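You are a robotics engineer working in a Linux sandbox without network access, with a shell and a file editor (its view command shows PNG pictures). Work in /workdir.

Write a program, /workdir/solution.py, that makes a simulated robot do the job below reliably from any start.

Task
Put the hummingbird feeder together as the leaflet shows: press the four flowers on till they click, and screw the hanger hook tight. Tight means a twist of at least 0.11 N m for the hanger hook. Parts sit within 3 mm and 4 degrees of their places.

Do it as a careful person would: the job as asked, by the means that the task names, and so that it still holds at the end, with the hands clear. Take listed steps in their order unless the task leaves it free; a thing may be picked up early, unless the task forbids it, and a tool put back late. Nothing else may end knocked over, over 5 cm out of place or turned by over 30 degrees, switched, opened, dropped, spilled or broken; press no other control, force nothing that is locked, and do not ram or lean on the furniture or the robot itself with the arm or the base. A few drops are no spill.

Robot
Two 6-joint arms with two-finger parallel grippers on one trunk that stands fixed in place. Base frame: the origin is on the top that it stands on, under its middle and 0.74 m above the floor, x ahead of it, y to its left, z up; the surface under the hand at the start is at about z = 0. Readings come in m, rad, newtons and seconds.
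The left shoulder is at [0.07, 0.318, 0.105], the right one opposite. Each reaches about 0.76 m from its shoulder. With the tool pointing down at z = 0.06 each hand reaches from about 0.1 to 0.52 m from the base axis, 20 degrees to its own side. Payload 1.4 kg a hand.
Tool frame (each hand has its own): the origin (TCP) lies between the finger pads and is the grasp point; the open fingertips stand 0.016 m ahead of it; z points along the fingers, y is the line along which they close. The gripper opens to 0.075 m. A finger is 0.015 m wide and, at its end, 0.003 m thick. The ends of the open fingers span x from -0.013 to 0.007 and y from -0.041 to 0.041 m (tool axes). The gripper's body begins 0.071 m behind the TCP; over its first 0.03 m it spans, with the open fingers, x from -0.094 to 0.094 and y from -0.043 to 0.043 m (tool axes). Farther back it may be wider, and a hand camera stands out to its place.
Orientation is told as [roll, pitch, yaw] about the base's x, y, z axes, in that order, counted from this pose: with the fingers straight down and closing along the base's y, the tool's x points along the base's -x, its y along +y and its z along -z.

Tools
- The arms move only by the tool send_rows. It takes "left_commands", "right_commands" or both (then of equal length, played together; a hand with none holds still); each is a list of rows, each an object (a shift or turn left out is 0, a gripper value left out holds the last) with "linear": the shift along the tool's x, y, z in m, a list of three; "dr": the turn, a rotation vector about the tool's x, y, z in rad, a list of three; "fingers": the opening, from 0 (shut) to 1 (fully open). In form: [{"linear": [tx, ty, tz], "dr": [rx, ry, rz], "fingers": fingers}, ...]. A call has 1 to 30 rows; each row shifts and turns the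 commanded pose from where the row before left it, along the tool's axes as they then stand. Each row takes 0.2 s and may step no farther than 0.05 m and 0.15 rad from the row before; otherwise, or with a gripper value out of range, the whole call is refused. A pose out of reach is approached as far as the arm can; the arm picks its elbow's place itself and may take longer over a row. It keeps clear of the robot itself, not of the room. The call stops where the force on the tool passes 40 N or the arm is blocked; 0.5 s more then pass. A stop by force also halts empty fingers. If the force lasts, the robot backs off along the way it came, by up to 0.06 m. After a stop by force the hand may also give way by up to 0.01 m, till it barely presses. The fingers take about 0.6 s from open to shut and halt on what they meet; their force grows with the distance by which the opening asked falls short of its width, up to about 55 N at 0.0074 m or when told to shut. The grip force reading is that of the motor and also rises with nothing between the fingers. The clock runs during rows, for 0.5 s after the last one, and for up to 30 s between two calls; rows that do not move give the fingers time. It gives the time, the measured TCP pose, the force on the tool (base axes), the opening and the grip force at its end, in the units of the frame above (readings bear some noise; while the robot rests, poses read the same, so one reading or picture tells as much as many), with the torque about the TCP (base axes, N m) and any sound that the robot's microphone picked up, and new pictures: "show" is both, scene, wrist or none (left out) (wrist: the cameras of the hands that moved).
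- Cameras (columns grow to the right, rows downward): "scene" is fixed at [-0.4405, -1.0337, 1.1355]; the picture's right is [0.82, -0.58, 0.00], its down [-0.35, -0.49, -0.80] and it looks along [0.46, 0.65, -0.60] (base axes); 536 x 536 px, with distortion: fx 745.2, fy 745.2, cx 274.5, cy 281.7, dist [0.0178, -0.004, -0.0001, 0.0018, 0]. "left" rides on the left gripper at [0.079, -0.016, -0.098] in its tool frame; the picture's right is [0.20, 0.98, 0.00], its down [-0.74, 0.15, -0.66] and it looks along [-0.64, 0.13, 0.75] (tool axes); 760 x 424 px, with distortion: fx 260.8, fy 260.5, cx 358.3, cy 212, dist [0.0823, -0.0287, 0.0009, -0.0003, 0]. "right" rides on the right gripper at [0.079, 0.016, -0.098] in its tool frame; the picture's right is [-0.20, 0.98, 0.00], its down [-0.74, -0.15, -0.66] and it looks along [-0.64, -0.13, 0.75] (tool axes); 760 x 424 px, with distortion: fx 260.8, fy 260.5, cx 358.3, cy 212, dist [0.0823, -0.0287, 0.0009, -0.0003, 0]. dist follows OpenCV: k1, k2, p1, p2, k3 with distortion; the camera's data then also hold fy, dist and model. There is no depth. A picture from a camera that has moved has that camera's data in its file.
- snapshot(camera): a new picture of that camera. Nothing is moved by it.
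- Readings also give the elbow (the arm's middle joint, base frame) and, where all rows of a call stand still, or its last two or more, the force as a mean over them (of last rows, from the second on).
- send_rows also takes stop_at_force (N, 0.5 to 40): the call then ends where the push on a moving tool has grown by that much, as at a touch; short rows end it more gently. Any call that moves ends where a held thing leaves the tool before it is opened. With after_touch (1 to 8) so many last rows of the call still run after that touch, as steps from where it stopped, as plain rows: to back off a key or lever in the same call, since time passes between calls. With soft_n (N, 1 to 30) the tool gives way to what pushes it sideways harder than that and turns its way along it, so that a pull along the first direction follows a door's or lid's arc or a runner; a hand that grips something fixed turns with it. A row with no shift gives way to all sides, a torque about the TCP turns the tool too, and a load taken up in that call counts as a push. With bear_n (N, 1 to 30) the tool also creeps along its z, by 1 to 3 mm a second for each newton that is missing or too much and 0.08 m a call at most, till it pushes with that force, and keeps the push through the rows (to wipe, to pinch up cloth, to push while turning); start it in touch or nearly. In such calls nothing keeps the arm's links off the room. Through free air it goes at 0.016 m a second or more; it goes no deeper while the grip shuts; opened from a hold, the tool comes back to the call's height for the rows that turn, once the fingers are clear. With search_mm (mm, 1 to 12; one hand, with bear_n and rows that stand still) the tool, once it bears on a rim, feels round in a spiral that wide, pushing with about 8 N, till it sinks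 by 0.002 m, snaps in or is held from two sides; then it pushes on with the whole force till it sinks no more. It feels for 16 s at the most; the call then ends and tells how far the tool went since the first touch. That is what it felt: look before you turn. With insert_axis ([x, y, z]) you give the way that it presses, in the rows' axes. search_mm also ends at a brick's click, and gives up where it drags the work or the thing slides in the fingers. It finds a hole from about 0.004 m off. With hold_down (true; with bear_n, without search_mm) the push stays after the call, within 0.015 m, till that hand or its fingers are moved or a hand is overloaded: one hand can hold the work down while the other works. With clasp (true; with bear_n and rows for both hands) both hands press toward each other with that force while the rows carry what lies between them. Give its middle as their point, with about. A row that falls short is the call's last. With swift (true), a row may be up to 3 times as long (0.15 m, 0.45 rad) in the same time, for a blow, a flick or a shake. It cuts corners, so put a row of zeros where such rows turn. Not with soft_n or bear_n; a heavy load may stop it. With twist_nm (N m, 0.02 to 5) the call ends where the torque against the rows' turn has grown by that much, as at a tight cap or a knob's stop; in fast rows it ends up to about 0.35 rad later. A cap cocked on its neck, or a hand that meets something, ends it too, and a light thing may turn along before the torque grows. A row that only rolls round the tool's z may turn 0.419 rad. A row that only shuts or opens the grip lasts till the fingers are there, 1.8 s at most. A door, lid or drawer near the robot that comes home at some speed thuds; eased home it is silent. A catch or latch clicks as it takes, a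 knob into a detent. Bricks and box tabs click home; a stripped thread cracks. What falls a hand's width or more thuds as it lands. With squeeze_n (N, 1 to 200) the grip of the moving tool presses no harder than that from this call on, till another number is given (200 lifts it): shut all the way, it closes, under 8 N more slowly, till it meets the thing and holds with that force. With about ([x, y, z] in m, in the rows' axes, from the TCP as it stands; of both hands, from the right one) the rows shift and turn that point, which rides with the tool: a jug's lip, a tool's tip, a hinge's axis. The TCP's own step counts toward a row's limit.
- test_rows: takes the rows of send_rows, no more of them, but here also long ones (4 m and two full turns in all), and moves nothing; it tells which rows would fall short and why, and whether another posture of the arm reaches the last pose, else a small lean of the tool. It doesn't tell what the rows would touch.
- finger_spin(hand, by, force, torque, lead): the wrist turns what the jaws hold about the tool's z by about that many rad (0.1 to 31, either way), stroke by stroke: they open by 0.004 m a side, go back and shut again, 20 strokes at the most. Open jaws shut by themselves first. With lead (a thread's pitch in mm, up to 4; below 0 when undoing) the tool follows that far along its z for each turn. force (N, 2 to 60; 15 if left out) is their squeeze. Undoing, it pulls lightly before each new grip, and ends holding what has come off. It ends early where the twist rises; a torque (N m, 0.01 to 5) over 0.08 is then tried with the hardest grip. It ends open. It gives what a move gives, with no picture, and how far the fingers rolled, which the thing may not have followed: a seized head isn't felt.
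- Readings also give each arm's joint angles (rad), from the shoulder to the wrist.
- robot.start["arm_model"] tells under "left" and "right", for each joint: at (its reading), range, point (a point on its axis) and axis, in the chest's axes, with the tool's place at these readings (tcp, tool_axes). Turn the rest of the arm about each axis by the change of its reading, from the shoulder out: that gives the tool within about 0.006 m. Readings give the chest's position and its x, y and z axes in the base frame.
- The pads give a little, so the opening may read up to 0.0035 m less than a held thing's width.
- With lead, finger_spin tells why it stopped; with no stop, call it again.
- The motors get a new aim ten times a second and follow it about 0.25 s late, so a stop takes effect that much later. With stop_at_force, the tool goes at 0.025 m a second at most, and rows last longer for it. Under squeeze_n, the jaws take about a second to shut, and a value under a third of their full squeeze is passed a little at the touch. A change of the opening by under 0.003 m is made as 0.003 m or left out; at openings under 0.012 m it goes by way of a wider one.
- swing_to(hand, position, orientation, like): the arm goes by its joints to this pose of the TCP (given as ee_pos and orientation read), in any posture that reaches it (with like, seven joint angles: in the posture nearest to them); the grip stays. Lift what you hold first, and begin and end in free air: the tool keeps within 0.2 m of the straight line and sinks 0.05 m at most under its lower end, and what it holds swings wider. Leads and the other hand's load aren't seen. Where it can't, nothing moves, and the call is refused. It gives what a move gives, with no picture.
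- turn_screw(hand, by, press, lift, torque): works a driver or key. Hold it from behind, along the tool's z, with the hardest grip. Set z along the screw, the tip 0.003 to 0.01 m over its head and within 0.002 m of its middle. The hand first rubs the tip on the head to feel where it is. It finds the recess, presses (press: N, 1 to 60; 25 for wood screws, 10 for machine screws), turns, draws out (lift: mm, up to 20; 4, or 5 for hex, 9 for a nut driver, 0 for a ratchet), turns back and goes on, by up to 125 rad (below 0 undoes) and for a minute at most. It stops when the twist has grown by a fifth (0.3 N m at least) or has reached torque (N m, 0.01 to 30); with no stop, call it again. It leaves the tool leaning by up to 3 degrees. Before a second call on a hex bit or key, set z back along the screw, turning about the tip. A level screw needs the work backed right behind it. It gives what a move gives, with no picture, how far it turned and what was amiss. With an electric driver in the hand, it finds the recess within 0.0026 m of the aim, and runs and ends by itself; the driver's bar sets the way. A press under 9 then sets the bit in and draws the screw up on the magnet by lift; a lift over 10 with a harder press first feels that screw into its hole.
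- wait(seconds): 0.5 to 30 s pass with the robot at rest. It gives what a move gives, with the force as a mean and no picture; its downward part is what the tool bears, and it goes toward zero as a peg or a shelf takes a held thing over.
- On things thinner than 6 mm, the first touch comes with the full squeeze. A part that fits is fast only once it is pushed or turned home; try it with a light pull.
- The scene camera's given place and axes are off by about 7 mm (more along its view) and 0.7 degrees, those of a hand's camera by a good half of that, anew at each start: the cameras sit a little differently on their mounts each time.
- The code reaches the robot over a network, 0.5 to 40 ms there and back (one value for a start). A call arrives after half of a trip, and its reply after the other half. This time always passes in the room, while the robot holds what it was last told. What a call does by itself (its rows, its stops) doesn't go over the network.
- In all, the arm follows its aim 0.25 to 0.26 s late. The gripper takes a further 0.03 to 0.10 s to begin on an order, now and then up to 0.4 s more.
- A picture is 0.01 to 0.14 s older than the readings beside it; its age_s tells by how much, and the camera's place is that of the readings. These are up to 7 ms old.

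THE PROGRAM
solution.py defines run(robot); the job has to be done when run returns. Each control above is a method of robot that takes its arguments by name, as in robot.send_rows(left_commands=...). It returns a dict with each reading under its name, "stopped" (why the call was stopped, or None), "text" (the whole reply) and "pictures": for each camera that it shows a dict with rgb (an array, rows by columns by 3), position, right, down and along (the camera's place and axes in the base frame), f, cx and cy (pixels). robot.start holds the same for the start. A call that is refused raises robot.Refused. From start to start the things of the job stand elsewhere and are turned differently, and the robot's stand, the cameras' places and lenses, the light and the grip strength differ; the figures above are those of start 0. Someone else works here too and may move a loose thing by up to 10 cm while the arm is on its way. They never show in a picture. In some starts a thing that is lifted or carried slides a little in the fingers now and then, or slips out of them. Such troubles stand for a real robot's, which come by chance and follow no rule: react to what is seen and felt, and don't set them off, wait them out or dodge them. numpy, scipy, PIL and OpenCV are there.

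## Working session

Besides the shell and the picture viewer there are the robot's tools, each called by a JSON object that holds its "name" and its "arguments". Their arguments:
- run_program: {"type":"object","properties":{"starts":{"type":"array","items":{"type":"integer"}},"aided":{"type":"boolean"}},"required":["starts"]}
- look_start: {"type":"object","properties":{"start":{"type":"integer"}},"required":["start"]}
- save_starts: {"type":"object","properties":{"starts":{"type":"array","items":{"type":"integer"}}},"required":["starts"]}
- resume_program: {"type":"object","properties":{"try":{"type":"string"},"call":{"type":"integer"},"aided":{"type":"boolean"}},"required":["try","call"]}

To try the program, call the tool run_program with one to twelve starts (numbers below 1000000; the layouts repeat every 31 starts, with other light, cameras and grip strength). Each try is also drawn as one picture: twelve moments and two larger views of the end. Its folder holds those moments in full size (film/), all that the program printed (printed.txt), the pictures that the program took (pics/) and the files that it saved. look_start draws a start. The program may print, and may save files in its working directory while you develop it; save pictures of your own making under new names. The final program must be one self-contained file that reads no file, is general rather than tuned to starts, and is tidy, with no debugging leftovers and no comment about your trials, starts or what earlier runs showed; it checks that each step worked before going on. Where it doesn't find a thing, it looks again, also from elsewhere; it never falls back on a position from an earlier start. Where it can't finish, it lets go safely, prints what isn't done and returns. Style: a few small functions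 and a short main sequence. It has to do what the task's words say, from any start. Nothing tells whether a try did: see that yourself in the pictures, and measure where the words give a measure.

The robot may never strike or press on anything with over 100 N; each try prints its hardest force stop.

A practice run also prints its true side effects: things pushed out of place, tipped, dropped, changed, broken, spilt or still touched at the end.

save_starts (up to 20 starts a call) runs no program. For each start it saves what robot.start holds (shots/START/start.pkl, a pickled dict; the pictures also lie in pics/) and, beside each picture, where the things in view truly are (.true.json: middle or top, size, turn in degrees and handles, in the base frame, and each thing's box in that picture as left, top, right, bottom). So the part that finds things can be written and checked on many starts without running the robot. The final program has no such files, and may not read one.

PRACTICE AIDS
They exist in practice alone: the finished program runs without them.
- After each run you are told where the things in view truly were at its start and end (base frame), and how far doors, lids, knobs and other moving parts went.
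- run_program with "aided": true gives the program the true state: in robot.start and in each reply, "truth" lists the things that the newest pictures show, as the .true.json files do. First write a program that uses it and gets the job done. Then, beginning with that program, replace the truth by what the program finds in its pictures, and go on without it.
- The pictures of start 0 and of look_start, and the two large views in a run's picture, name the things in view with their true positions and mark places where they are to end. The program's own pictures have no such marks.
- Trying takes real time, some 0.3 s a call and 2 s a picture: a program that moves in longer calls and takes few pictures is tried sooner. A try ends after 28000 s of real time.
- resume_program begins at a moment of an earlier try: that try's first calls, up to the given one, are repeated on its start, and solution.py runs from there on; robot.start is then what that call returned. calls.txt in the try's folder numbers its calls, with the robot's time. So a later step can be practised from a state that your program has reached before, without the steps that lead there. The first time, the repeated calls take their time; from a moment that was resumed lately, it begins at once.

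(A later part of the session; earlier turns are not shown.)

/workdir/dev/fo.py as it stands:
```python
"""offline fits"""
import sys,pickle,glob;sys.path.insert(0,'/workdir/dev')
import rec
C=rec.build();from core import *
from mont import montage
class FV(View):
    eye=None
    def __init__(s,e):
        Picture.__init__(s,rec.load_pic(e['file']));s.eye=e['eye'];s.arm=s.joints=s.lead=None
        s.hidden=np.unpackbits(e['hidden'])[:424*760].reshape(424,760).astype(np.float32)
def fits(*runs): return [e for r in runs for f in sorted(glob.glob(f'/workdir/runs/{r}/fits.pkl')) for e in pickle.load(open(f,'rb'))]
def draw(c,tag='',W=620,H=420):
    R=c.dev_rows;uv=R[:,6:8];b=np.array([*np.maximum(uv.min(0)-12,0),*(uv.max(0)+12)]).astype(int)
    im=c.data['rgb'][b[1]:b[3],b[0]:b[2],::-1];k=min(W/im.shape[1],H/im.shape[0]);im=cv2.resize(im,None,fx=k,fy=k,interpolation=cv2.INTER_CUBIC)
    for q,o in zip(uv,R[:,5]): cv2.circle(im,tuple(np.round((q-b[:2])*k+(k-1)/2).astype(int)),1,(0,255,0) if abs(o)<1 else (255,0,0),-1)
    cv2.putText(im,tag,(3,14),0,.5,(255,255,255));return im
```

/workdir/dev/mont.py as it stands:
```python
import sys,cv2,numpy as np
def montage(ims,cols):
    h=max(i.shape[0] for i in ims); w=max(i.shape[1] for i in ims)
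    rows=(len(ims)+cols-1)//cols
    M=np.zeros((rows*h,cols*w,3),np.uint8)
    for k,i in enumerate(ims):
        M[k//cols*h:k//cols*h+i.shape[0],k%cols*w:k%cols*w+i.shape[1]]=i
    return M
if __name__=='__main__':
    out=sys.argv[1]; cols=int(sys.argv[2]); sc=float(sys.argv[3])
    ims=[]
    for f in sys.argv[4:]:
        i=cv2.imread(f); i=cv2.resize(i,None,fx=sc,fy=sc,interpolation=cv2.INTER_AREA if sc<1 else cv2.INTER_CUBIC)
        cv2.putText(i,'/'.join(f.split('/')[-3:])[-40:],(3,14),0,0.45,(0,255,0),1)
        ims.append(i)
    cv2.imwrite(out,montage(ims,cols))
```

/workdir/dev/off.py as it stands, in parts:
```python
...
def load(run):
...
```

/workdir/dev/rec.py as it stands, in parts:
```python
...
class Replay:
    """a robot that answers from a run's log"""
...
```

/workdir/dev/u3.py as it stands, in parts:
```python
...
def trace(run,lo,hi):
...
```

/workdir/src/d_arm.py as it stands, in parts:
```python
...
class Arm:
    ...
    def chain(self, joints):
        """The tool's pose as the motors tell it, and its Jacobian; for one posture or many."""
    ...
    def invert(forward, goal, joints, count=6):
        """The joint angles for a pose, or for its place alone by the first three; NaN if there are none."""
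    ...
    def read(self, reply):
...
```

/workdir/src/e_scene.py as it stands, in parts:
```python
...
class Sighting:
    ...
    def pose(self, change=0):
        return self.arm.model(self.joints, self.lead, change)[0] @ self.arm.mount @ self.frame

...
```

```bash
cd /workdir && cut -c1-200 runs/013_start22/log.txt | grep -v "down [1-9]" | tail -110
```

```text
  [151 198s] down -4 e[ 1.5 -0.7  3.6] 0.5d f[-1  0  8] w32.4 | true z 35 tilt 0 off [1 0] dish [0.368, 0.144] t0
   placed 0.63 [ 3.8 -3.2 -0.2] tilt [-0.2 -0.1]
   spot feeder 0.75 [-0.   0.5 -0.5]
  [156 203s] done e[0. 0. 0.] 0.0d f[ 0 -2 -4] w74.9 | true z 35 tilt 0 off [0 0] dish [0.369, 0.142] t0
== checkpoint p1 call 156 t 203 cpu 22 real 258
 take feeder flower left cost 0.21 pitch 0 [ 0.83  0.1   2.14  0.88  1.51 -0.01]
   vantage [0. 0. 0.] -0.98
   spot feeder flower 0.91 [-0.9  0.1  0. ]
  [168 213s] down 0 e[-0.3 -0.1 -0.8] 0.2d f[1 0 4] w49.9 
  [169 214s] shut e[-0.2 -0.2 -0.9] 0.2d f[2 0 6] w28.3 
   vantage [0.   0.06 0.  ] -0.72
   held 0.76 [ 1.5 -0.5 -1.9  8.6 11.8 -0.9]
   spot feeder 0.76 [ 0.7 -0.3  1.3]
   held 0.92 [  0.5  -0.1  -0.5  -3.4 -38.6 -11.4]
   spot feeder 0.79 [-0.6  0.4  0.4]
  [183 231s] down -1 e[-1.8  0.6  2.9] 0.3d f[0 1 5] w28.3 | true z 47 tilt 2 off [1 0] dish [0.369, 0.142] t0
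  [184 232s] down -4 e[-1.9 -0.2  5.7] 0.3d f[-1  1  7] w28.3 | true z 47 tilt 2 off [1 0] dish [0.369, 0.142] t0
  [185 234s] press 7 e[ 0.1  0.2 -0.3] 0.1d f[ 1 -1 10] w28.3 | true z 47 tilt 2 off [1 0] dish [0.369, 0.142] t0
  [186 235s] press 12 e[ 0.2  0.2 -0.8] 0.1d f[-1  0 13] w28.3 | true z 47 tilt 2 off [1 0] dish [0.369, 0.142] t0
  [187 237s] press 16 e[ 0.2 -0.1 -1.5] 0.2d f[ 0  0 16] w28.3 | true z 46 tilt 2 off [1 0] dish [0.369, 0.142] t0
  [188 238s] press 20 e[ 0.1 -0.1 -2.6] 0.3d f[ 1  0 23] w28.3 | true z 46 tilt 1 off [0 0] dish [0.369, 0.142] t0 heard: snap
   placed 0.93 [-2.6 -1.5 -1.8] tilt [-0.6 -0.4]
   spot feeder 0.58 [-0.6  1.   1.3]
  [194 244s] done e[0. 0. 0.] 0.0d f[ 0 -1 -3] w74.9 | true z 46 tilt 0 off [-1 -1] dish [0.369, 0.142] t0
== checkpoint p2 call 194 t 244 cpu 23 real 325
 take feeder flower left cost 0.33 pitch 0 [0.82 0.57 1.5  1.05 1.51 0.77]
   vantage [0. 0. 0.] -0.94
   spot feeder flower 0.92 [ 2.6 -1.  -1.8]
  [206 256s] down 0 e[-0.2 -0.6  0. ] 0.6d f[-2  0  3] w49.9 
  [207 258s] shut e[-0.3 -0.7 -0.4] 0.5d f[-3  2  4] w28.3 
   vantage [-0.04  0.06  0.  ] -0.75
   held 1.0 [  2.4  -1.1  -2.5   8.3  -5.3 -12.1]
   spot feeder 0.78 [-0.4  0.1  0.7]
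   held 0.98 [ 0.   0.1  0.2 13.7 28.3 36.4]
   spot feeder 0.76 [ 0.1 -0.1  0. ]
  [218 272s] down -0 e[0.9 0.5 7.9] 0.4d f[ 3  2 11] w28.3 | true z 53 tilt 1 off [2 2] dish [0.369, 0.142] t0
  [221 276s] down -2 e[-0.   0.2  9.7] 0.4d f[ 5  0 12] w28.3 | true z 53 tilt 1 off [0 3] dish [0.369, 0.142] t0
  [224 280s] down -2 e[-0.7  2.5  9.9] 0.4d f[1 3 9] w28.3 | true z 53 tilt 1 off [0 3] dish [0.369, 0.142] t0
  [227 284s] down 0 e[-1.2 -2.1  7.3] 1.0d f[ 4 -4 12] w28.3 | true z 53 tilt 0 off [1 3] dish [0.369, 0.142] t0
  [234 292s] down -2 e[-2.4 -1.4  9.1] 1.3d f[ 3 -4 13] w28.3 | true z 53 tilt 0 off [-3  5] dish [0.369, 0.142] t0
  [237 296s] down -2 e[-1.5  3.9  9.6] 0.6d f[-1  5 10] w28.3 | true z 53 tilt 1 off [-3  5] dish [0.369, 0.142] t0
  [240 300s] down -2 e[-4.2 -0.7  9.5] 1.1d f[-2  0  9] w28.3 | true z 53 tilt 1 off [-1  5] dish [0.369, 0.142] t0
  [243 304s] down -2 e[-1.1  1.4  9.5] 0.1d f[ 6  0 13] w28.3 | true z 53 tilt 1 off [-5  7] dish [0.369, 0.142] t0
  [246 308s] down -2 e[-3.5  1.1 10. ] 0.4d f[-1  1  8] w28.3 | true z 53 tilt 1 off [-1  3] dish [0.369, 0.142] t0
  [249 312s] down -2 e[-3.8 -2.   9.4] 1.2d f[-1 -3 10] w28.3 | true z 53 tilt 0 off [-3  6] dish [0.369, 0.142] t0
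  [252 315s] down -2 e[-0.4  3.9  9.5] 0.6d f[ 4  2 14] w28.3 | true z 53 tilt 1 off [-4  6] dish [0.369, 0.142] t0
   vantage [-0.04  0.06  0.  ] -0.74
   held 0.98 [-1.1  0.3  1.8 11.1 46.9  9. ]
   spot feeder 0.79 [-0.  -1.  -0.3]
   held 0.98 [ -0.2  -0.1   0.1   0.4 -33.5 -14.7]
   spot feeder 0.82 [0.1 0.2 0.6]
  [267 333s] down -1 e[-0.  -0.8  0.7] 0.4d f[ 0 -1  3] w28.3 | true z 47 tilt 2 off [-1  1] dish [0.369, 0.142] t0
  [268 334s] down -4 e[ 0.  -0.9  3.5] 0.5d f[ 2 -3  5] w28.3 | true z 47 tilt 2 off [0 1] dish [0.369, 0.142] t0
  [269 336s] press 7 e[-0.1  0.4 -0.8] 0.3d f[ 0 -1  8] w28.3 | true z 47 tilt 2 off [-1  1] dish [0.369, 0.142] t0
  [270 337s] press 12 e[ 0.2  0.9 -1.4] 0.4d f[ 0 -1 14] w28.3 | true z 46 tilt 2 off [-1  1] dish [0.369, 0.142] t0
  [271 339s] press 16 e[ 0.3  0.7 -2.9] 0.3d f[ 1  0 17] w28.3 | true z 46 tilt 2 off [-1 -1] dish [0.369, 0.142] t0 heard: snap
   placed 0.93 [-1.2 -2.8  3.9] tilt [-0.7  0.2]
   spot feeder 0.7 [-0.1  0.8  0.6]
  [277 345s] done e[0. 0. 0.] 0.0d f[ 0  2 -4] w74.9 | true z 46 tilt 0 off [0 0] dish [0.369, 0.142] t0
== checkpoint p3 call 277 t 345 cpu 25 real 473
 take feeder flower left cost 0.31 pitch 10 [ 1.18 -0.21  2.41  0.79  1.61  0.59]
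   vantage [0. 0. 0.] -0.97
   spot feeder flower 0.9 [0.  0.6 0.2]
  [290 358s] down 0 e[-0.3 -0.4  0.5] 0.5d f[ 0 -4  2] w49.9 
  [291 360s] shut e[-0.6 -0.2 -0.3] 0.4d f[ 1 -5  2] w28.3 
   vantage [0.04 0.   0.  ] -0.81
   held 0.71 [    2.5    -1.     -3.8  -192.6   -12.5 -1126.5]
   spot feeder 0.79 [-0.4 -1.6  0.1]
   held 0.71 [  -1.1    0.1    2.2  -68.1   25.5 -352.8]
   spot feeder 0.79 [-0.1  0.  -0.2]
  [302 375s] down -4 e[-1.9 -0.1  4.7] 0.5d f[ 6 -4  5] w28.3 | true z 47 tilt 1 off [1 1] dish [0.369, 0.142] t0
  [303 376s] press 7 e[ 0.3 -0.7 -0.5] 0.2d f[ 3 -2 11] w28.3 | true z 47 tilt 1 off [1 1] dish [0.369, 0.142] t0
  [304 378s] press 12 e[ 0.1 -0.3 -1.5] 0.0d f[ 0  0 14] w28.3 | true z 46 tilt 1 off [1 1] dish [0.369, 0.142] t0
  [305 380s] press 16 e[-0.2 -0.1 -2.9] 0.2d f[-1  1 17] w28.3 | true z 46 tilt 1 off [1 1] dish [0.369, 0.142] t0 heard: snap
   placed 0.91 [-1.7 -1.2  2.9] tilt [-1.3  1.3]
   spot feeder 0.74 [ 0.2 -1.3  0.4]
  [311 386s] done e[0. 0. 0.] 0.0d f[-5  2 -4] w74.9 | true z 46 tilt 0 off [1 1] dish [0.369, 0.142] t0
== checkpoint p4 call 311 t 386 cpu 26 real 527
 take feeder flower left cost 0.45 pitch 10 [1.13 0.86 0.97 1.11 1.52 0.03]
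   vantage [0. 0. 0.] -0.91
   barred [1.13 0.88 0.74 1.32 1.52 0.03]
   spot feeder flower 0.97 [-0.9 -0.4  2.9]
['left hand out of reach, approached as far as the arm can: row 7 (row 7: the arm would meet the other arm; short by 0.004 m and 0.0 rad)']
Traceback (most recent call last):
  File "/workdir/dev/rec.py", line 92, in main
    with contextlib.redirect_stdout(out): job(R,*state)
                                          ~~~^^^^^^^^^^
  File "solution.py", line 7, in job
    fit_on(B,s);rec.save(R,f'p{k}',B)
    ~~~~~~^^^^^
  File "/tmp/core_40867.py", line 1138, in fit_on
    arm, seat = offer(bench, part)
                ~~~~~^^^^^^^^^^^^^
  File "/tmp/core_40867.py", line 1093, in offer
    feeder, plan = bench.feeder, fetch(bench, part)
                                 ~~~~~^^^^^^^^^^^^^
  File "/tmp/core_40867.py", line 1088, in fetch
    return take(bench, part, planner)
  File "/tmp/core_40867.py", line 1021, in take
    arm.move(raised(grasp, .04), opening=part.shape.grip[2])
    ~~~~~~~~^^^^^^^^^^^^^^^^^^^^^^^^^^^^^^^^^^^^^^^^^^^^^^^^
  File "/tmp/core_40867.py", line 494, in move
    return self.follow(self.line(goal), pace, **options)
           ~~~~~~~~~~~^^^^^^^^^^^^^^^^^^^^^^^^^^^^^^^^^^
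  File "/tmp/core_40867.py", line 479, in follow
    return self.send(aims, **options)
           ~~~~~~~~~^^^^^^^^^^^^^^^^^
  File "/tmp/core_40867.py", line 460, in send
    raise Trouble(f'the {self.hand} arm was stopped: {reason}')
core.Trouble: the left arm was stopped: out of reach
```

```bash
cd /workdir && cut -c1-170 runs/013_start1/log.txt | grep -v "down [1-9]" | sed -n 150,230p; python - <<'E'
import pickle,re,collections
for r in ('013_start1','013_start22'):
    s,L=pickle.load(open(f'/workdir/runs/{r}/log.pkl','rb'))
    c=collections.Counter()
    for k,(n,kw,rep) in enumerate(L):
        if n=='test_rows' and 'every row' not in rep['text']:
            print(r,k,list(kw)[0][:5],rep['text'][:260].replace('\n',' | '))
E
```

```text
   spot feeder 0.71 [-0.7 -0.6 -0.2]
   held 0.85 [  0.8   0.2   0.1 -21.8  32.   25.9]
   spot feeder 0.82 [ 0.6 -1.3  0.7]
  [393 464s] down -4 e[-1.2 -0.9  1.3] 0.4d f[-1 -1  4] w50.5 | true z 64 tilt 1 off [0 0] dish [0.199, -0.004] t0
   placed 0.85 [-0.8 -0.9 -0.3] tilt [-0.1 -0.5]
   spot feeder 0.6 [-0.7 -0.   0.4]
  [398 469s] done e[0. 0. 0.] 0.0d f[ 0 -1 -3] w74.5 | true z 64 tilt 0 off [0 0] dish [0.199, -0.004] t0
== checkpoint p6 call 398 t 469 cpu 26 real 634
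 take hanger hook left cost 1.07 pitch 20 [-0.38 -0.42  2.55  0.77  1.86  0.88]
   vantage [ 0.   -0.06  0.  ] -0.83
   spot hanger hook 0.92 [-2.8  3.3 -3.2]
  [412 483s] down 0 e[-0.8 -0.2 -2.1] 0.5d f[-2  2  4] w23.7 
  [413 484s] shut e[-0.4 -0.1 -2.1] 0.4d f[-1  1  4] w2.9 
   held 0.76 [ 0.2  1.3 -1.3 10.3 -7.5 -7.1]
  [421 503s] down -2 e[-0.5  2.2 -9.8] 1.3d f[  8 -12   2] w2.9 
   barred [ 0.87  0.43  1.9   0.87  2.07 -1.41]
   barred [0.41 0.42 1.73 0.98 1.55 1.26]
   barred [ 0.63  0.36  1.82  0.96  1.55 -1.66]
   barred [0.57 0.34 1.83 0.89 1.89 1.41]
   barred [0.27 0.59 1.58 1.15 1.24 1.09]
   barred [ 0.46  0.43  1.7   1.13  1.22 -1.85]
 take hanger hook left cost 1.11 pitch 20 [0.96 0.86 1.   0.9  1.63 0.14]
   vantage [0.04 0.   0.  ] -0.88
   spot hanger hook 0.78 [-8.6 -4.4 -0. ]
  [443 521s] down 0 e[ 1.  -1.9  3.8] 0.8d f[ 1 -1  4] w23.8 
  [444 522s] shut e[ 1.  -1.9  3.7] 0.8d f[-1  1  4] w2.7 
   held 0.82 [  0.1  -0.    0.1  93.7  -1.2 -24.3]
  [452 534s] down -2 e[-0.4  1.2 -9.4] 1.7d f[  9 -13   3] w2.7 
 take hanger hook left cost 1.13 pitch 20 [0.97 0.89 0.94 0.93 1.64 0.15]
   vantage [0.04 0.   0.  ] -0.87
   spot hanger hook 0.76 [-1.7  2.3 -2.2]
  [466 549s] down 0 e[ 3.3 -1.7  0.1] 0.7d f[ 3 -4  1] w23.9 
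  [467 550s] shut e[ 3.4 -1.6  0.3] 0.7d f[ 1 -1 -1] w2.7 
   held 0.76 [  0.8   1.5  -1.2 134.9  16.2 -24.1]
  [474 560s] down -2 e[-1.8  1.7 -8.6] 1.6d f[ 1  0 -2] w2.7 
Traceback (most recent call last):
  File "/workdir/dev/rec.py", line 92, in main
    with contextlib.redirect_stdout(out): job(R,*state)
                                          ~~~^^^^^^^^^^
  File "solution.py", line 8, in job
    offer(B,B.part(HOOK))
    ~~~~~^^^^^^^^^^^^^^^^
  File "/tmp/core_89119.py", line 1093, in offer
    feeder, plan = bench.feeder, fetch(bench, part)
                                 ~~~~~^^^^^^^^^^^^^
  File "/tmp/core_89119.py", line 1088, in fetch
    return take(bench, part, planner)
  File "/tmp/core_89119.py", line 1013, in take
    raise Trouble(f'the {part.shape.name} is out of reach')
core.Trouble: the hanger hook is out of reach
013_start1 100 right right hand would fall short: row 5, 6, 7 (row 5: the arm would meet the other arm; short by 0.01 m and 0.035 rad; no clear posture reaches the last pose from here; it does with the tool turned by [0.262, 0.0, -0.017] rad about the base axes)
013_start1 102 right right hand would fall short: row 6, 7 (row 6: the arm would meet the other arm; short by 0.056 m and 0.105 rad; no clear posture reaches the last pose from here; it does with the tool turned by [0.262, -0.017, 0.017] rad about the base axes)
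013_start1 104 right right hand would fall short: row 5, 6, 7 (row 5: the arm would meet the other arm; short by 0.012 m and 0.07 rad; no clear posture reaches the last pose from here; it does with the tool turned by [0.122, -0.227, -0.052] rad about the base axes)
013_start1 106 right right hand would fall short: row 6, 7 (row 6: the arm would meet the other arm; short by 0.03 m and 0.017 rad; no clear posture reaches the last pose from here; it does with the tool turned by [0.384, 0.349, 0.0] rad about the base axes)
013_start1 108 right right hand would fall short: row 5, 6, 7 (row 5: the arm would meet the other arm; short by 0.025 m and 0.209 rad; no clear posture reaches the last pose from here; it does with the tool turned by [0.262, -0.017, 0.0] rad about the base axes)
013_start1 110 right right hand would fall short: row 5, 6, 7 (row 5: the arm would meet the other arm; short by 0.034 m and 0.227 rad; no clear posture reaches the last pose from here; it does with the tool turned by [0.227, -0.14, 0.0] rad about the base axes)
013_start1 112 right right hand would fall short: row 6, 7 (row 6: the arm would meet the other arm; short by 0.022 m and 0.035 rad; no clear posture reaches the last pose from here; it does with the tool turned by [0.227, -0.14, -0.017] rad about the base axes)
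013_start1 114 right right hand would fall short: row 5, 6, 7 (row 5: the arm would meet the other arm; short by 0.018 m and 0.087 rad; no clear posture reaches the last pose from here; it does with the tool turned by [0.524, -0.017, -0.017] rad about the base axes)
013_start1 116 right right hand would fall short: row 6, 7 (row 6: the arm would meet the other arm; short by 0.044 m and 0.052 rad; no clear posture reaches the last pose from here; it does with the tool turned by [0.506, -0.157, -0.017] rad about the base axes)
013_start1 118 right right hand would fall short: row 5, 6, 7 (row 5: the arm would meet the other arm; short by 0.004 m and 0.017 rad; no clear posture reaches the last pose from here; it does with the tool turned by [0.436, -0.279, -0.017] rad about the base axes)
013_start1 120 right right hand would fall short: row 6, 7 (row 6: the arm would meet the other arm; short by 0.04 m and 0.14 rad; no clear posture reaches the last pose from here; it does with the tool turned by [-0.07, -0.227, -0.087] rad about the base axes)
013_start1 122 right right hand would fall short: row 6, 7 (row 6: the arm would meet the other arm; short by 0.046 m and 0.227 rad; no clear posture reaches the last pose from here; it does with the tool turned by [0.052, -0.244, -0.087] rad about the base axes)
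013_start1 124 right right hand would fall short: row 6, 7 (row 6: the arm would meet the other arm; short by 0.044 m and 0.279 rad; no clear posture reaches the last pose from here; it does with the tool turned by [0.157, -0.175, -0.105] rad about the base axes)
013_start1 126 right right hand would fall short: row 7 (row 7: the arm would meet the other arm; short by 0.021 m and 0.07 rad; no clear posture reaches the last pose from here; it does with the tool turned by [0.07, 0.244, 0.035] rad about the base axes)
013_start1 244 left_ left hand would fall short: row 6, 7 (row 6: the arm would meet the other arm; short by 0.028 m and 0.017 rad; no clear posture reaches the last pose from here; it does with the tool turned by [-0.471, 0.14, -0.192] rad about the base axes)
013_start1 341 left_ left hand would fall short: row 6, 7 (row 6: the arm would meet the other arm; short by 0.007 m and 0.017 rad; no clear posture reaches the last pose from here; it does with the tool turned by [-0.401, 0.332, -0.017] rad about the base axes)
013_start1 343 left_ left hand would fall short: row 5, 6, 7 (row 5: the arm would meet the other arm; short by 0.004 m and 0.017 rad; no clear posture reaches the last pose from here)
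013_start1 345 left_ left hand would fall short: row 5, 6, 7 (row 5: the arm would meet the other arm; short by 0.038 m and 0.262 rad; no clear posture reaches the last pose from here)
013_start1 347 left_ left hand would fall short: row 6, 7 (row 6: the arm would meet the other arm; short by 0.013 m and 0.017 rad; no clear posture reaches the last pose from here; it does with the tool turned by [-0.175, 0.489, -0.017] rad about the base axes)
013_start1 349 left_ left hand would fall short: row 5, 6, 7 (row 5: the arm would meet the other arm; short by 0.018 m and 0.105 rad; no clear posture reaches the last pose from here)
013_start1 351 left_ left hand would fall short: row 6, 7 (row 6: the arm would meet the other arm; short by 0.015 m and 0.052 rad; no clear posture reaches the last pose from here; it does with the tool turned by [-0.297, 0.419, -0.017] rad about the base axes)
013_start1 353 left_ left hand would fall short: row 5, 6, 7 (row 5: the arm would meet the other arm; short by 0.042 m and 0.349 rad; no clear posture reaches the last pose from here)
013_start1 355 left_ left hand would fall short: row 6, 7 (row 6: the arm would meet the other arm; short by 0.048 m and 0.175 rad; no clear posture reaches the last pose from here)
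013_start1 357 left_ left hand would fall short: row 6, 7 (row 6: the arm would meet the other arm; short by 0.026 m and 0.052 rad; no clear posture reaches the last pose from here)
013_start1 359 left_ left hand would fall short: row 6, 7 (row 6: the arm would meet the other arm; short by 0.009 m and 0.035 rad; no clear posture reaches the last pose from here; it does with the tool turned by [-0.209, 0.175, -0.017] rad about the base axes)
013_start1 361 left_ left hand would fall short: row 4, 5, 6, 7 (row 4: the arm would meet the other arm; short by 0.008 m and 0.07 rad; no clear posture reaches the last pose from here)
013_start1 423 right right hand would fall short: row 2, 3, 4, 5, 6, 7 (row 2: the arm would meet the other arm; short by 0.017 m and 0.122 rad; no clear posture reaches the last pose from here; it does with the tool turned by [-0.07, -0.489, 0.175] rad about the base axes)
013_start1 424 right right hand would fall short: row 2, 3, 4, 5, 6, 7 (row 2: the arm would meet the other arm; short by 0.009 m and 0.035 rad; no clear posture reaches the last pose from here)
013_start1 425 right right hand would fall short: row 3, 4, 5, 6, 7 (row 3: the arm would meet the other arm; short by 0.027 m and 0.209 rad; no clear posture reaches the last pose from here)
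013_start1 426 right right hand would fall short: row 2, 3, 4, 5, 6, 7 (row 2: the arm would meet the other arm; short by 0.004 m and 0.017 rad; no clear posture reaches the last pose from here)
013_start1 427 right right hand would fall short: row 2, 3, 4, 5, 6, 7 (row 2: the arm would meet the other arm; short by 0.014 m and 0.07 rad; no clear posture reaches the last pose from here; it does with the tool turned by [0.401, 0.349, 0.0] rad about the base axes)
013_start1 428 right right hand would fall short: row 3, 4, 5, 6, 7 (row 3: the arm would meet the other arm; short by 0.028 m and 0.209 rad; no clear posture reaches the last pose from here)
013_start22 101 right right hand would fall short: row 7 (row 7: the arm would meet the other arm; short by 0.034 m and 0.087 rad; no clear posture reaches the last pose from here; it does with the tool turned by [-0.14, -0.209, -0.052] rad about the base axes)
013_start22 103 right right hand would fall short: row 7 (row 7: the arm would meet the other arm; short by 0.034 m and 0.14 rad; no clear posture reaches the last pose from here; it does with the tool turned by [-0.017, -0.262, -0.052] rad about the base axes)
013_start22 105 right right hand would fall short: row 6, 7 (row 6: the arm would meet the other arm; short by 0.02 m and 0.07 rad; no clear posture reaches the last pose from here; it does with the tool turned by [-0.07, -0.244, 0.0] rad about the base axes)
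013_start22 107 right right hand would fall short: row 7 (row 7: the arm would meet the other arm; short by 0.036 m and 0.052 rad; no clear posture reaches the last pose from here; it does with the tool turned by [-0.227, -0.122, -0.052] rad about the base axes)
013_start22 109 right right hand would fall short: row 6, 7 (row 6: the arm would meet the other arm; short by 0.01 m and 0.017 rad; no clear posture reaches the last pose from here; it does with the tool turned by [0.175, -0.192, 0.0] rad about the base axes)
013_start22 111 right right hand would fall short: row 6, 7 (row 6: the arm would meet the other arm; short by 0.026 m and 0.122 rad; another posture of the arm reaches the last pose)
013_start22 113 right right hand would fall short: row 7 (row 7: the arm would meet the other arm; short by 0.048 m and 0.314 rad; another posture of the arm reaches the last pose)
013_start22 115 right right hand would fall short: row 7 (row 7: the arm would meet the other arm; short by 0.021 m and 0.017 rad; no clear posture reaches the last pose from here; it does with the tool turned by [0.017, 0.262, 0.0] rad about the base axes)
013_start22 117 right right hand would fall short: row 6, 7 (row 6: the arm would meet the other arm; short by 0.006 m and 0.017 rad; no clear posture reaches the last pose from here; it does with the tool turned by [0.157, 0.489, -0.07] rad about the base axes)
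013_start22 119 right right hand would fall short: row 6, 7 (row 6: the arm would meet the other arm; short by 0.05 m and 0.209 rad; no clear posture reaches the last pose from here; it does with the tool turned by [-0.017, -0.262, 0.052] rad about the base axes)
013_start22 315 left_ left hand would fall short: row 7 (row 7: the arm would meet the other arm; short by 0.009 m and 0.017 rad; no clear posture reaches the last pose from here; it does with the tool turned by [-0.122, 0.227, -0.052] rad about the base axes)
```

View /workdir/runs/013_start1/film.png

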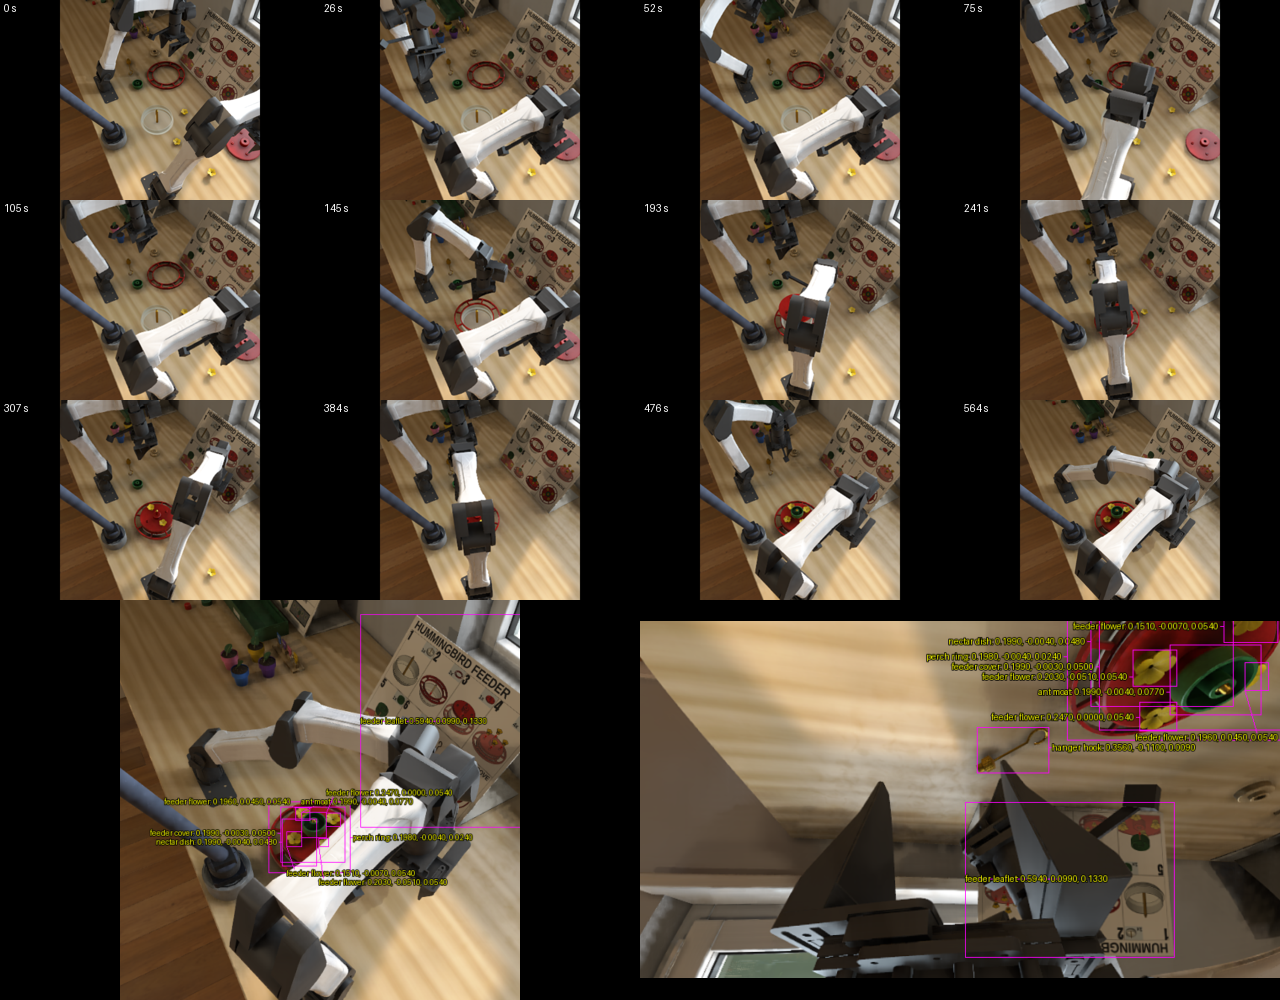

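```bash
cd /workdir && cut -c1-170 runs/013_start1/log.txt | sed -n '/checkpoint p6/,$p' | head -60; cat dev/u3.py
```

```text
== checkpoint p6 call 398 t 469 cpu 26 real 634
 take hanger hook left cost 1.07 pitch 20 [-0.38 -0.42  2.55  0.77  1.86  0.88]
   vantage [ 0.   -0.06  0.  ] -0.83
   spot hanger hook 0.92 [-2.8  3.3 -3.2]
  [410 480s] down 23 e[-1.2 -1.4 -1.9] 0.5d f[ 0 -2  4] w23.7 
  [411 482s] down 4 e[-1.5  3.2 -1.5] 0.5d f[ 0 -1  3] w23.7 
  [412 483s] down 0 e[-0.8 -0.2 -2.1] 0.5d f[-2  2  4] w23.7 
  [413 484s] shut e[-0.4 -0.1 -2.1] 0.4d f[-1  1  4] w2.9 
   held 0.76 [ 0.2  1.3 -1.3 10.3 -7.5 -7.1]
  [420 501s] down 15 e[ -1.3   2.2 -11.1] 1.6d f[  9 -10   2] w2.9 
  [421 503s] down -2 e[-0.5  2.2 -9.8] 1.3d f[  8 -12   2] w2.9 
   barred [ 0.87  0.43  1.9   0.87  2.07 -1.41]
   barred [0.41 0.42 1.73 0.98 1.55 1.26]
   barred [ 0.63  0.36  1.82  0.96  1.55 -1.66]
   barred [0.57 0.34 1.83 0.89 1.89 1.41]
   barred [0.27 0.59 1.58 1.15 1.24 1.09]
   barred [ 0.46  0.43  1.7   1.13  1.22 -1.85]
 take hanger hook left cost 1.11 pitch 20 [0.96 0.86 1.   0.9  1.63 0.14]
   vantage [0.04 0.   0.  ] -0.88
   spot hanger hook 0.78 [-8.6 -4.4 -0. ]
  [441 518s] down 25 e[-0.8 -0.5  0.5] 0.2d f[2 0 3] w23.8 
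  [442 520s] down 8 e[ 0.6 -0.4  1.3] 0.5d f[-2  0  2] w23.8 
  [443 521s] down 0 e[ 1.  -1.9  3.8] 0.8d f[ 1 -1  4] w23.8 
  [444 522s] shut e[ 1.  -1.9  3.7] 0.8d f[-1  1  4] w2.7 
   held 0.82 [  0.1  -0.    0.1  93.7  -1.2 -24.3]
  [451 532s] down 16 e[ -0.3   1.7 -16.4] 1.9d f[  9 -13   1] w2.7 
  [452 534s] down -2 e[-0.4  1.2 -9.4] 1.7d f[  9 -13   3] w2.7 
 take hanger hook left cost 1.13 pitch 20 [0.97 0.89 0.94 0.93 1.64 0.15]
   vantage [0.04 0.   0.  ] -0.87
   spot hanger hook 0.76 [-1.7  2.3 -2.2]
  [464 546s] down 26 e[-2.4 -1.9 -1.5] 0.4d f[ 1 -3  3] w23.9 
  [465 548s] down 8 e[-0.5  1.6 -8.3] 0.7d f[  7 -10   1] w23.9 
  [466 549s] down 0 e[ 3.3 -1.7  0.1] 0.7d f[ 3 -4  1] w23.9 
  [467 550s] shut e[ 3.4 -1.6  0.3] 0.7d f[ 1 -1 -1] w2.7 
   held 0.76 [  0.8   1.5  -1.2 134.9  16.2 -24.1]
  [473 559s] down 12 e[ -3.    2.8 -16. ] 1.9d f[  9 -14   1] w2.7 
  [474 560s] down -2 e[-1.8  1.7 -8.6] 1.6d f[ 1  0 -2] w2.7 
Traceback (most recent call last):
  File "/workdir/dev/rec.py", line 92, in main
    with contextlib.redirect_stdout(out): job(R,*state)
                                          ~~~^^^^^^^^^^
  File "solution.py", line 8, in job
    offer(B,B.part(HOOK))
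    ~~~~~^^^^^^^^^^^^^^^^
  File "/tmp/core_89119.py", line 1093, in offer
    feeder, plan = bench.feeder, fetch(bench, part)
                                 ~~~~~^^^^^^^^^^^^^
  File "/tmp/core_89119.py", line 1088, in fetch
    return take(bench, part, planner)
  File "/tmp/core_89119.py", line 1013, in take
    raise Trouble(f'the {part.shape.name} is out of reach')
core.Trouble: the hanger hook is out of reach
from fo import *
class F: pass
def trace(run,lo,hi):
    st,log=pickle.load(open(run+'/log.pkl','rb'));R=rec.Replay(run);arms={h:Arm(R,h) for h in('left','right')};T={h:a.chain(a.joints)[0] for h,a in arms.items()}
    for n,(m,kw,r) in enumerate(log):
        if m in('send_rows','wait'):
            for h,a in arms.items():
                q=a.joints;a0=a.aim
                for row in kw.get(h+'_commands',[]):
                    T[h]=T[h]@pose(row.get('linear',(0,0,0)),rot(row.get('dr',(0,0,0))));a.aim=a.invert(a.chain,T[h],a.aim)
                a.read(r)
                if lo<=n+1<=hi and (h+'_commands' in kw or abs(a.joints-q).max()>3e-4): print(n+1,m[:4],'%2d'%len(kw.get(h+'_commands',[])),'da',*['%4.0f'%x for x in (a.aim-a0)*1e3],' dq',*['%4.0f'%x for x in (a.joints-q)*1e3],' lead',*['%4.0f'%x for x in (a.aim-a.joints)*1e3])
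if __name__=='__main__':
    trace('/workdir/runs/010_start1',122,135);print();trace('/workdir/runs/010_start1',265,275);print();trace('/workdir/runs/010_start14',176,190);print();trace('/workdir/runs/010_start22',128,141)
```

```bash
cd /workdir/dev && python -c "
from u3 import *
trace('/workdir/runs/013_start1',414,423);print();trace('/workdir/runs/013_start1',439,453);print();trace('/workdir/runs/013_start1',462,476)
"
```

```text
414 send  7 da  -22  -98 -211  278  -34  -39  dq   -5  -68 -175  250  -16   -7  lead   -4  -12  -25    9   -9  -17
414 send  0 da    0    0    0    0    0    0  dq    0   -0    1   -0    0    0  lead   -1   -8    1   12  -11   -7
415 send 30 da 1369  765 -915   59 -223 -716  dq 1363  731 -904   43 -218 -717  lead    1   23  -37   25  -14  -15
415 send  0 da    0    0    0    0    0    0  dq   -0   -1    1    0   -0   -0  lead   -1   -7    0   12  -11   -7
416 send 19 da   -1  686 -759   57    0   -0  dq   -3  697 -804  115   -0   -2  lead    3   12    8  -33  -14  -13
416 send  0 da    0    0    0    0    0    0  dq    0   -0    0    0    0    0  lead   -1   -7    0   12  -11   -7
417 wait  0 da    0    0    0    0    0    0  dq    0    0   -0   -0   -1   -2  lead    3   12    9  -33  -14  -11
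418 wait  0 da    0    0    0    0    0    0  dq    0    1   -1    0    0    0  lead    3   11    9  -33  -14  -12
420 send  7 da    2  -52  113  -76    1    2  dq    0    0  104  -79   -1   -0  lead    4  -41   18  -30  -12  -10
420 send  0 da    0    0    0    0    0    0  dq   -0    1   -1    2   -0   -0  lead   -1   -8    1   10  -11   -7
421 send  5 da    3   -0   64  -66   16   10  dq    0   -9   79  -75    4    2  lead    7  -32    2  -20    0   -1
422 send  1 da    0    0    0    0    0    0  dq   -1    0   -0   -0   -2   -1  lead    7  -32    2  -20    2   -1
422 send  0 da    0    0    0    0    0    0  dq   -0   -0    1   -0   -0   -0  lead   -1   -8    1   11  -11   -7
423 send  8 da  -20  112 -326  298  -12  -17  dq   -6   40 -285  250   -1   -5  lead   -7   41  -39   28   -9  -13
423 send  0 da    0    0    0    0    0    0  dq   -0   -0    1   -0   -0   -0  lead   -1   -8   -0   11  -11   -6

440 send  9 da   -0  202 -341  151  -62  -94  dq    1  194 -305  119  -31  -68  lead    6   38  -40   29  -16  -16
441 send  5 da   -1   -6  105 -113   38    0  dq    1    6   57  -70   10    0  lead    4   26    8  -14   12  -16
441 send  0 da    0    0    0    0    0    0  dq    0   -0    0    0    0    0  lead    1   -7   -1   11   -9   -5
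442 send  5 da  -13   -0   67  -70  -33   -1  dq   -6    1   62  -65   -6   -7  lead   -3   25   14  -19  -14  -10
442 send  0 da    0    0    0    0    0    0  dq   -1   -0    0    0   -0   -0  lead    1   -7   -1   11   -9   -5
443 send  4 da   -3    0   33  -33   -4   30  dq   -0    0   24  -31    1    8  lead   -6   25   23  -21  -19   12
444 send  1 da    0    0    0    0    0    0  dq   -1   -0    1   -1   -5    1  lead   -5   25   22  -20  -14   11
444 send  0 da    0    0    0    0    0    0  dq    0   -0    0    0    0    0  lead    1   -6   -1   11   -9   -5
445 send  7 da   -1   14 -261  263   41    6  dq   -1   11 -203  219   13    4  lead   -6   28  -36   24   14   14
446 send 11 da    0   69  -94   11   16   47  dq    1   73 -139   54   16   51  lead   -6   24    9  -19   13   10
446 send  0 da    0    0    0    0    0    0  dq    0   -0    0    0    0    0  lead    1   -6   -1   11   -9   -5
447 wait  0 da    0    0    0    0    0    0  dq   -0    4   -7    5   -0    0  lead   -6   20   16  -24   14   10
448 wait  0 da    0    0    0    0    0    0  dq   -0   -1    3   -2   -0   -0  lead   -6   21   13  -22   14   10
449 wait  0 da    0    0    0    0    0    0  dq    0   -0    1   -1    0    0  lead   -6   21   12  -22   14   10
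451 send  7 da    2  -64  112  -89    1    2  dq   -0   10  105  -85    0    1  lead   -4  -53   20  -25   14   11
451 send  0 da    0    0    0    0    0    0  dq    1    0   -1    0    0    1  lead   -0   -6   -1   10   -9   -6
452 send  6 da   12   -6   76  -73    3    4  dq    5   -8   57  -52    5    6  lead    3  -51   39  -46   12   10
453 send  1 da    0    0    0    0    0    0  dq    0   -0    1  -13   -1   -0  lead    3  -51   38  -33   13   10

463 send  9 da  -32  205 -351  160  -49  -59  dq  -17  211 -330  136  -18  -31  lead  -11   30  -19   14  -20  -16
463 send  0 da    0    0    0    0    0    0  dq    0   -0    0    0    0    0  lead   -0   -6   -1   10   -9   -6
464 send  5 da   -1   -9  104 -110    0    0  dq   -2    4   68  -76   -7   -0  lead  -10   17   17  -19  -13  -16
465 send  6 da   -4  -46   82  -81   37   -3  dq   -5   -3  100  -92    7   -7  lead   -8  -25   -1   -8   17  -12
466 send  3 da    1    4    0  -25    5   31  dq    0    0    0  -20    7    4  lead   -8  -22   -1  -13   15   15
466 send  0 da    0    0    0    0    0    0  dq   -0   -0    0    0   -0   -0  lead   -0   -5   -1   10   -9   -6
467 send  1 da    0    0    0    0    0    0  dq   -0    0   -1    1    2    4  lead   -8  -22   -0  -14   13   11
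468 send  7 da   22   62 -247  265  -42    8  dq    8   12 -213  233  -10   11  lead    6   28  -33   19  -19    9
469 send 10 da  -15   34  -31  -20   42  -28  dq   -5   62  -96   30   10  -10  lead   -4    1   31  -30   13   -9
470 wait  0 da    0    0    0    0    0    0  dq   -1    2    2   -2   -1   -1  lead   -3   -1   29  -28   14   -9
470 wait  0 da    0    0    0    0    0    0  dq    0   -0    0    0    0    0  lead   -0   -5   -2   10   -9   -6
471 wait  0 da    0    0    0    0    0    0  dq    0   -0    1   -1    0    0  lead   -3   -1   28  -27   14   -9
473 send  7 da    2  -41   96  -83    1    2  dq    2   -3  129  -96    1    1  lead   -3  -39   -5  -14   14   -9
474 send  4 da   -5    7   37  -48  -11   -9  dq   -2   -0   28  -32   -0   -3  lead   -7  -32    4  -30    3  -14
475 send  1 da    0    0    0    0    0    0  dq   -0   -2    3   -8   -0   -4  lead   -7  -30    2  -22    3  -10
475 send  0 da    0    0    0    0    0    0  dq    0    0   -1    0    0    0  lead   -0   -5   -1    9   -9   -6
476 send  9 da   14  138 -381  327  -12   -5  dq    6   89 -381  294   -3   -1  lead    2   19    2   11   -5  -14
476 send  0 da    0    0    0    0    0    0  dq    0   -0    0    0    0    0  lead   -0   -5   -1    9   -9   -6
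```

```bash
cd /workdir/dev && cat > u6.py <<'E'
from fo import *
import matplotlib
E
python -c "import matplotlib" 2>&1; cat > u6.py <<'E'
from fo import *
def gather(run):
    st,log=pickle.load(open(run+'/log.pkl','rb'));R=rec.Replay(run);arms={h:Arm(R,h) for h in('left','right')};T={h:a.chain(a.joints)[0] for h,a in arms.items()};out=[]
    for n,(m,kw,r) in enumerate(log):
        if m=='swing_to':
            a=arms[kw['hand']];a.aim=a.joints;T[kw['hand']]=a.chain(a.joints)[0];a.read(r)
        if m in('send_rows','wait'):
            for h,a in arms.items():
                q=a.joints;A=[a.aim]
                for row in kw.get(h+'_commands',[]):
                    T[h]=T[h]@pose(row.get('linear',(0,0,0)),rot(row.get('dr',(0,0,0))));a.aim=a.invert(a.chain,T[h],a.aim);A.append(a.aim)
                a.read(r)
                if len(A)>4 and kw[h+'_commands'][-1]=={} and not r['stopped'] and r[h+'_ee_pos'][2]>.12:
                    d=np.diff(np.array(A[:-1]),axis=0);mono=(abs(d[-6:].sum(0))>.95*abs(d[-6:]).sum(0))&(abs(a.joints-q)>.03)&(abs(d[-6:].sum(0))>.02)
                    out.append((mono*np.sign(d[-6:].sum(0)),a.aim-a.joints,a.chain(a.joints)[1][2],a.side))
    return out
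for run in sorted(glob.glob('/workdir/runs/01[03]_*')):
    o=gather(run);S,Ld,Lv,side=map(np.array,zip(*o));print(run[-12:])
    for sd in (1,-1):
      for j in (1,2,3):
        s=''
        for sg in (1,-1):
            k=(S[:,j]==sg)&(side==sd)
            if k.sum()>3:
                x=abs(Lv[k,j]);p=np.polyfit(x,Ld[k,j],1);s+=f'  {sg:+d}: n{k.sum():3d} lever {x.min():.2f}-{x.max():.2f} lead {1e3*np.polyval(p,x.min()):4.0f} .. {1e3*np.polyval(p,x.max()):4.0f} sd {1e3*np.std(Ld[k,j]-np.polyval(p,x)):.0f}'
        print(' ',sd,j,s)
E
python u6.py
```

```text
Traceback (most recent call last):
  File "<string>", line 1, in <module>
    import matplotlib
ModuleNotFoundError: No module named 'matplotlib'
s/010_start1
  1 1   +1: n  4 lever 0.17-0.32 lead    9 ..   23 sd 1  -1: n  7 lever 0.17-0.28 lead  -15 ..  -20 sd 4
  1 2   +1: n  4 lever 0.25-0.26 lead   13 ..   21 sd 6
  1 3   +1: n  6 lever 0.01-0.03 lead   19 ..   13 sd 3
  -1 1   +1: n  9 lever 0.17-0.34 lead   15 ..   25 sd 4  -1: n 11 lever 0.17-0.30 lead  -12 ..  -30 sd 4
  -1 2   +1: n 17 lever 0.25-0.26 lead   14 ..   14 sd 5  -1: n 14 lever 0.24-0.25 lead  -31 ..  -25 sd 6
  -1 3   +1: n 18 lever 0.00-0.01 lead   19 ..   14 sd 4  -1: n 15 lever 0.00-0.15 lead  -18 ..  -19 sd 4
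/010_start14
  1 1   +1: n  6 lever 0.17-0.35 lead    5 ..   15 sd 2
  1 2   +1: n  9 lever 0.25-0.28 lead   14 ..   17 sd 3  -1: n  8 lever 0.25-0.27 lead  -22 ..  -21 sd 3
  1 3   +1: n 12 lever 0.00-0.02 lead   22 ..   15 sd 5  -1: n  6 lever 0.02-0.03 lead  -28 ..  -30 sd 2
  -1 1 
  -1 2 
  -1 3 
/010_start22
  1 1   +1: n  4 lever 0.17-0.30 lead   10 ..   17 sd 0  -1: n  4 lever 0.17-0.33 lead   -8 ..  -25 sd 6
  1 2 
  1 3 
  -1 1 
  -1 2 
  -1 3 
s/010_start5
  1 1 
  1 2 
  1 3 
  -1 1 
  -1 2 
  -1 3 
s/013_start1
  1 1   +1: n  4 lever 0.17-0.30 lead    6 ..   26 sd 6  -1: n  6 lever 0.17-0.25 lead  -19 ..  -20 sd 4
  1 2   +1: n  4 lever 0.22-0.25 lead   13 ..   19 sd 2  -1: n  4 lever 0.22-0.25 lead  -25 ..  -19 sd 7
  1 3   +1: n  5 lever 0.00-0.03 lead   12 ..   16 sd 5
  -1 1   +1: n  5 lever 0.17-0.34 lead   11 ..   24 sd 4  -1: n  7 lever 0.17-0.33 lead  -13 ..  -25 sd 3
  -1 2   +1: n  7 lever 0.22-0.28 lead   11 ..   12 sd 7  -1: n  8 lever 0.21-0.27 lead  -20 ..  -24 sd 6
  -1 3   +1: n  8 lever 0.00-0.04 lead   10 ..   22 sd 5  -1: n  4 lever 0.00-0.15 lead  -18 ..  -19 sd 5
/013_start22
  1 1   +1: n  7 lever 0.17-0.37 lead   15 ..   24 sd 4  -1: n  9 lever 0.17-0.38 lead   -7 ..  -34 sd 6
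  1 2   +1: n  8 lever 0.22-0.32 lead   18 ..   13 sd 5  -1: n 11 lever 0.20-0.32 lead  -24 ..  -21 sd 7
  1 3   +1: n 11 lever 0.00-0.07 lead   20 ..   18 sd 5  -1: n  5 lever 0.02-0.07 lead  -23 ..  -34 sd 3
  -1 1 
  -1 2 
  -1 3 
```

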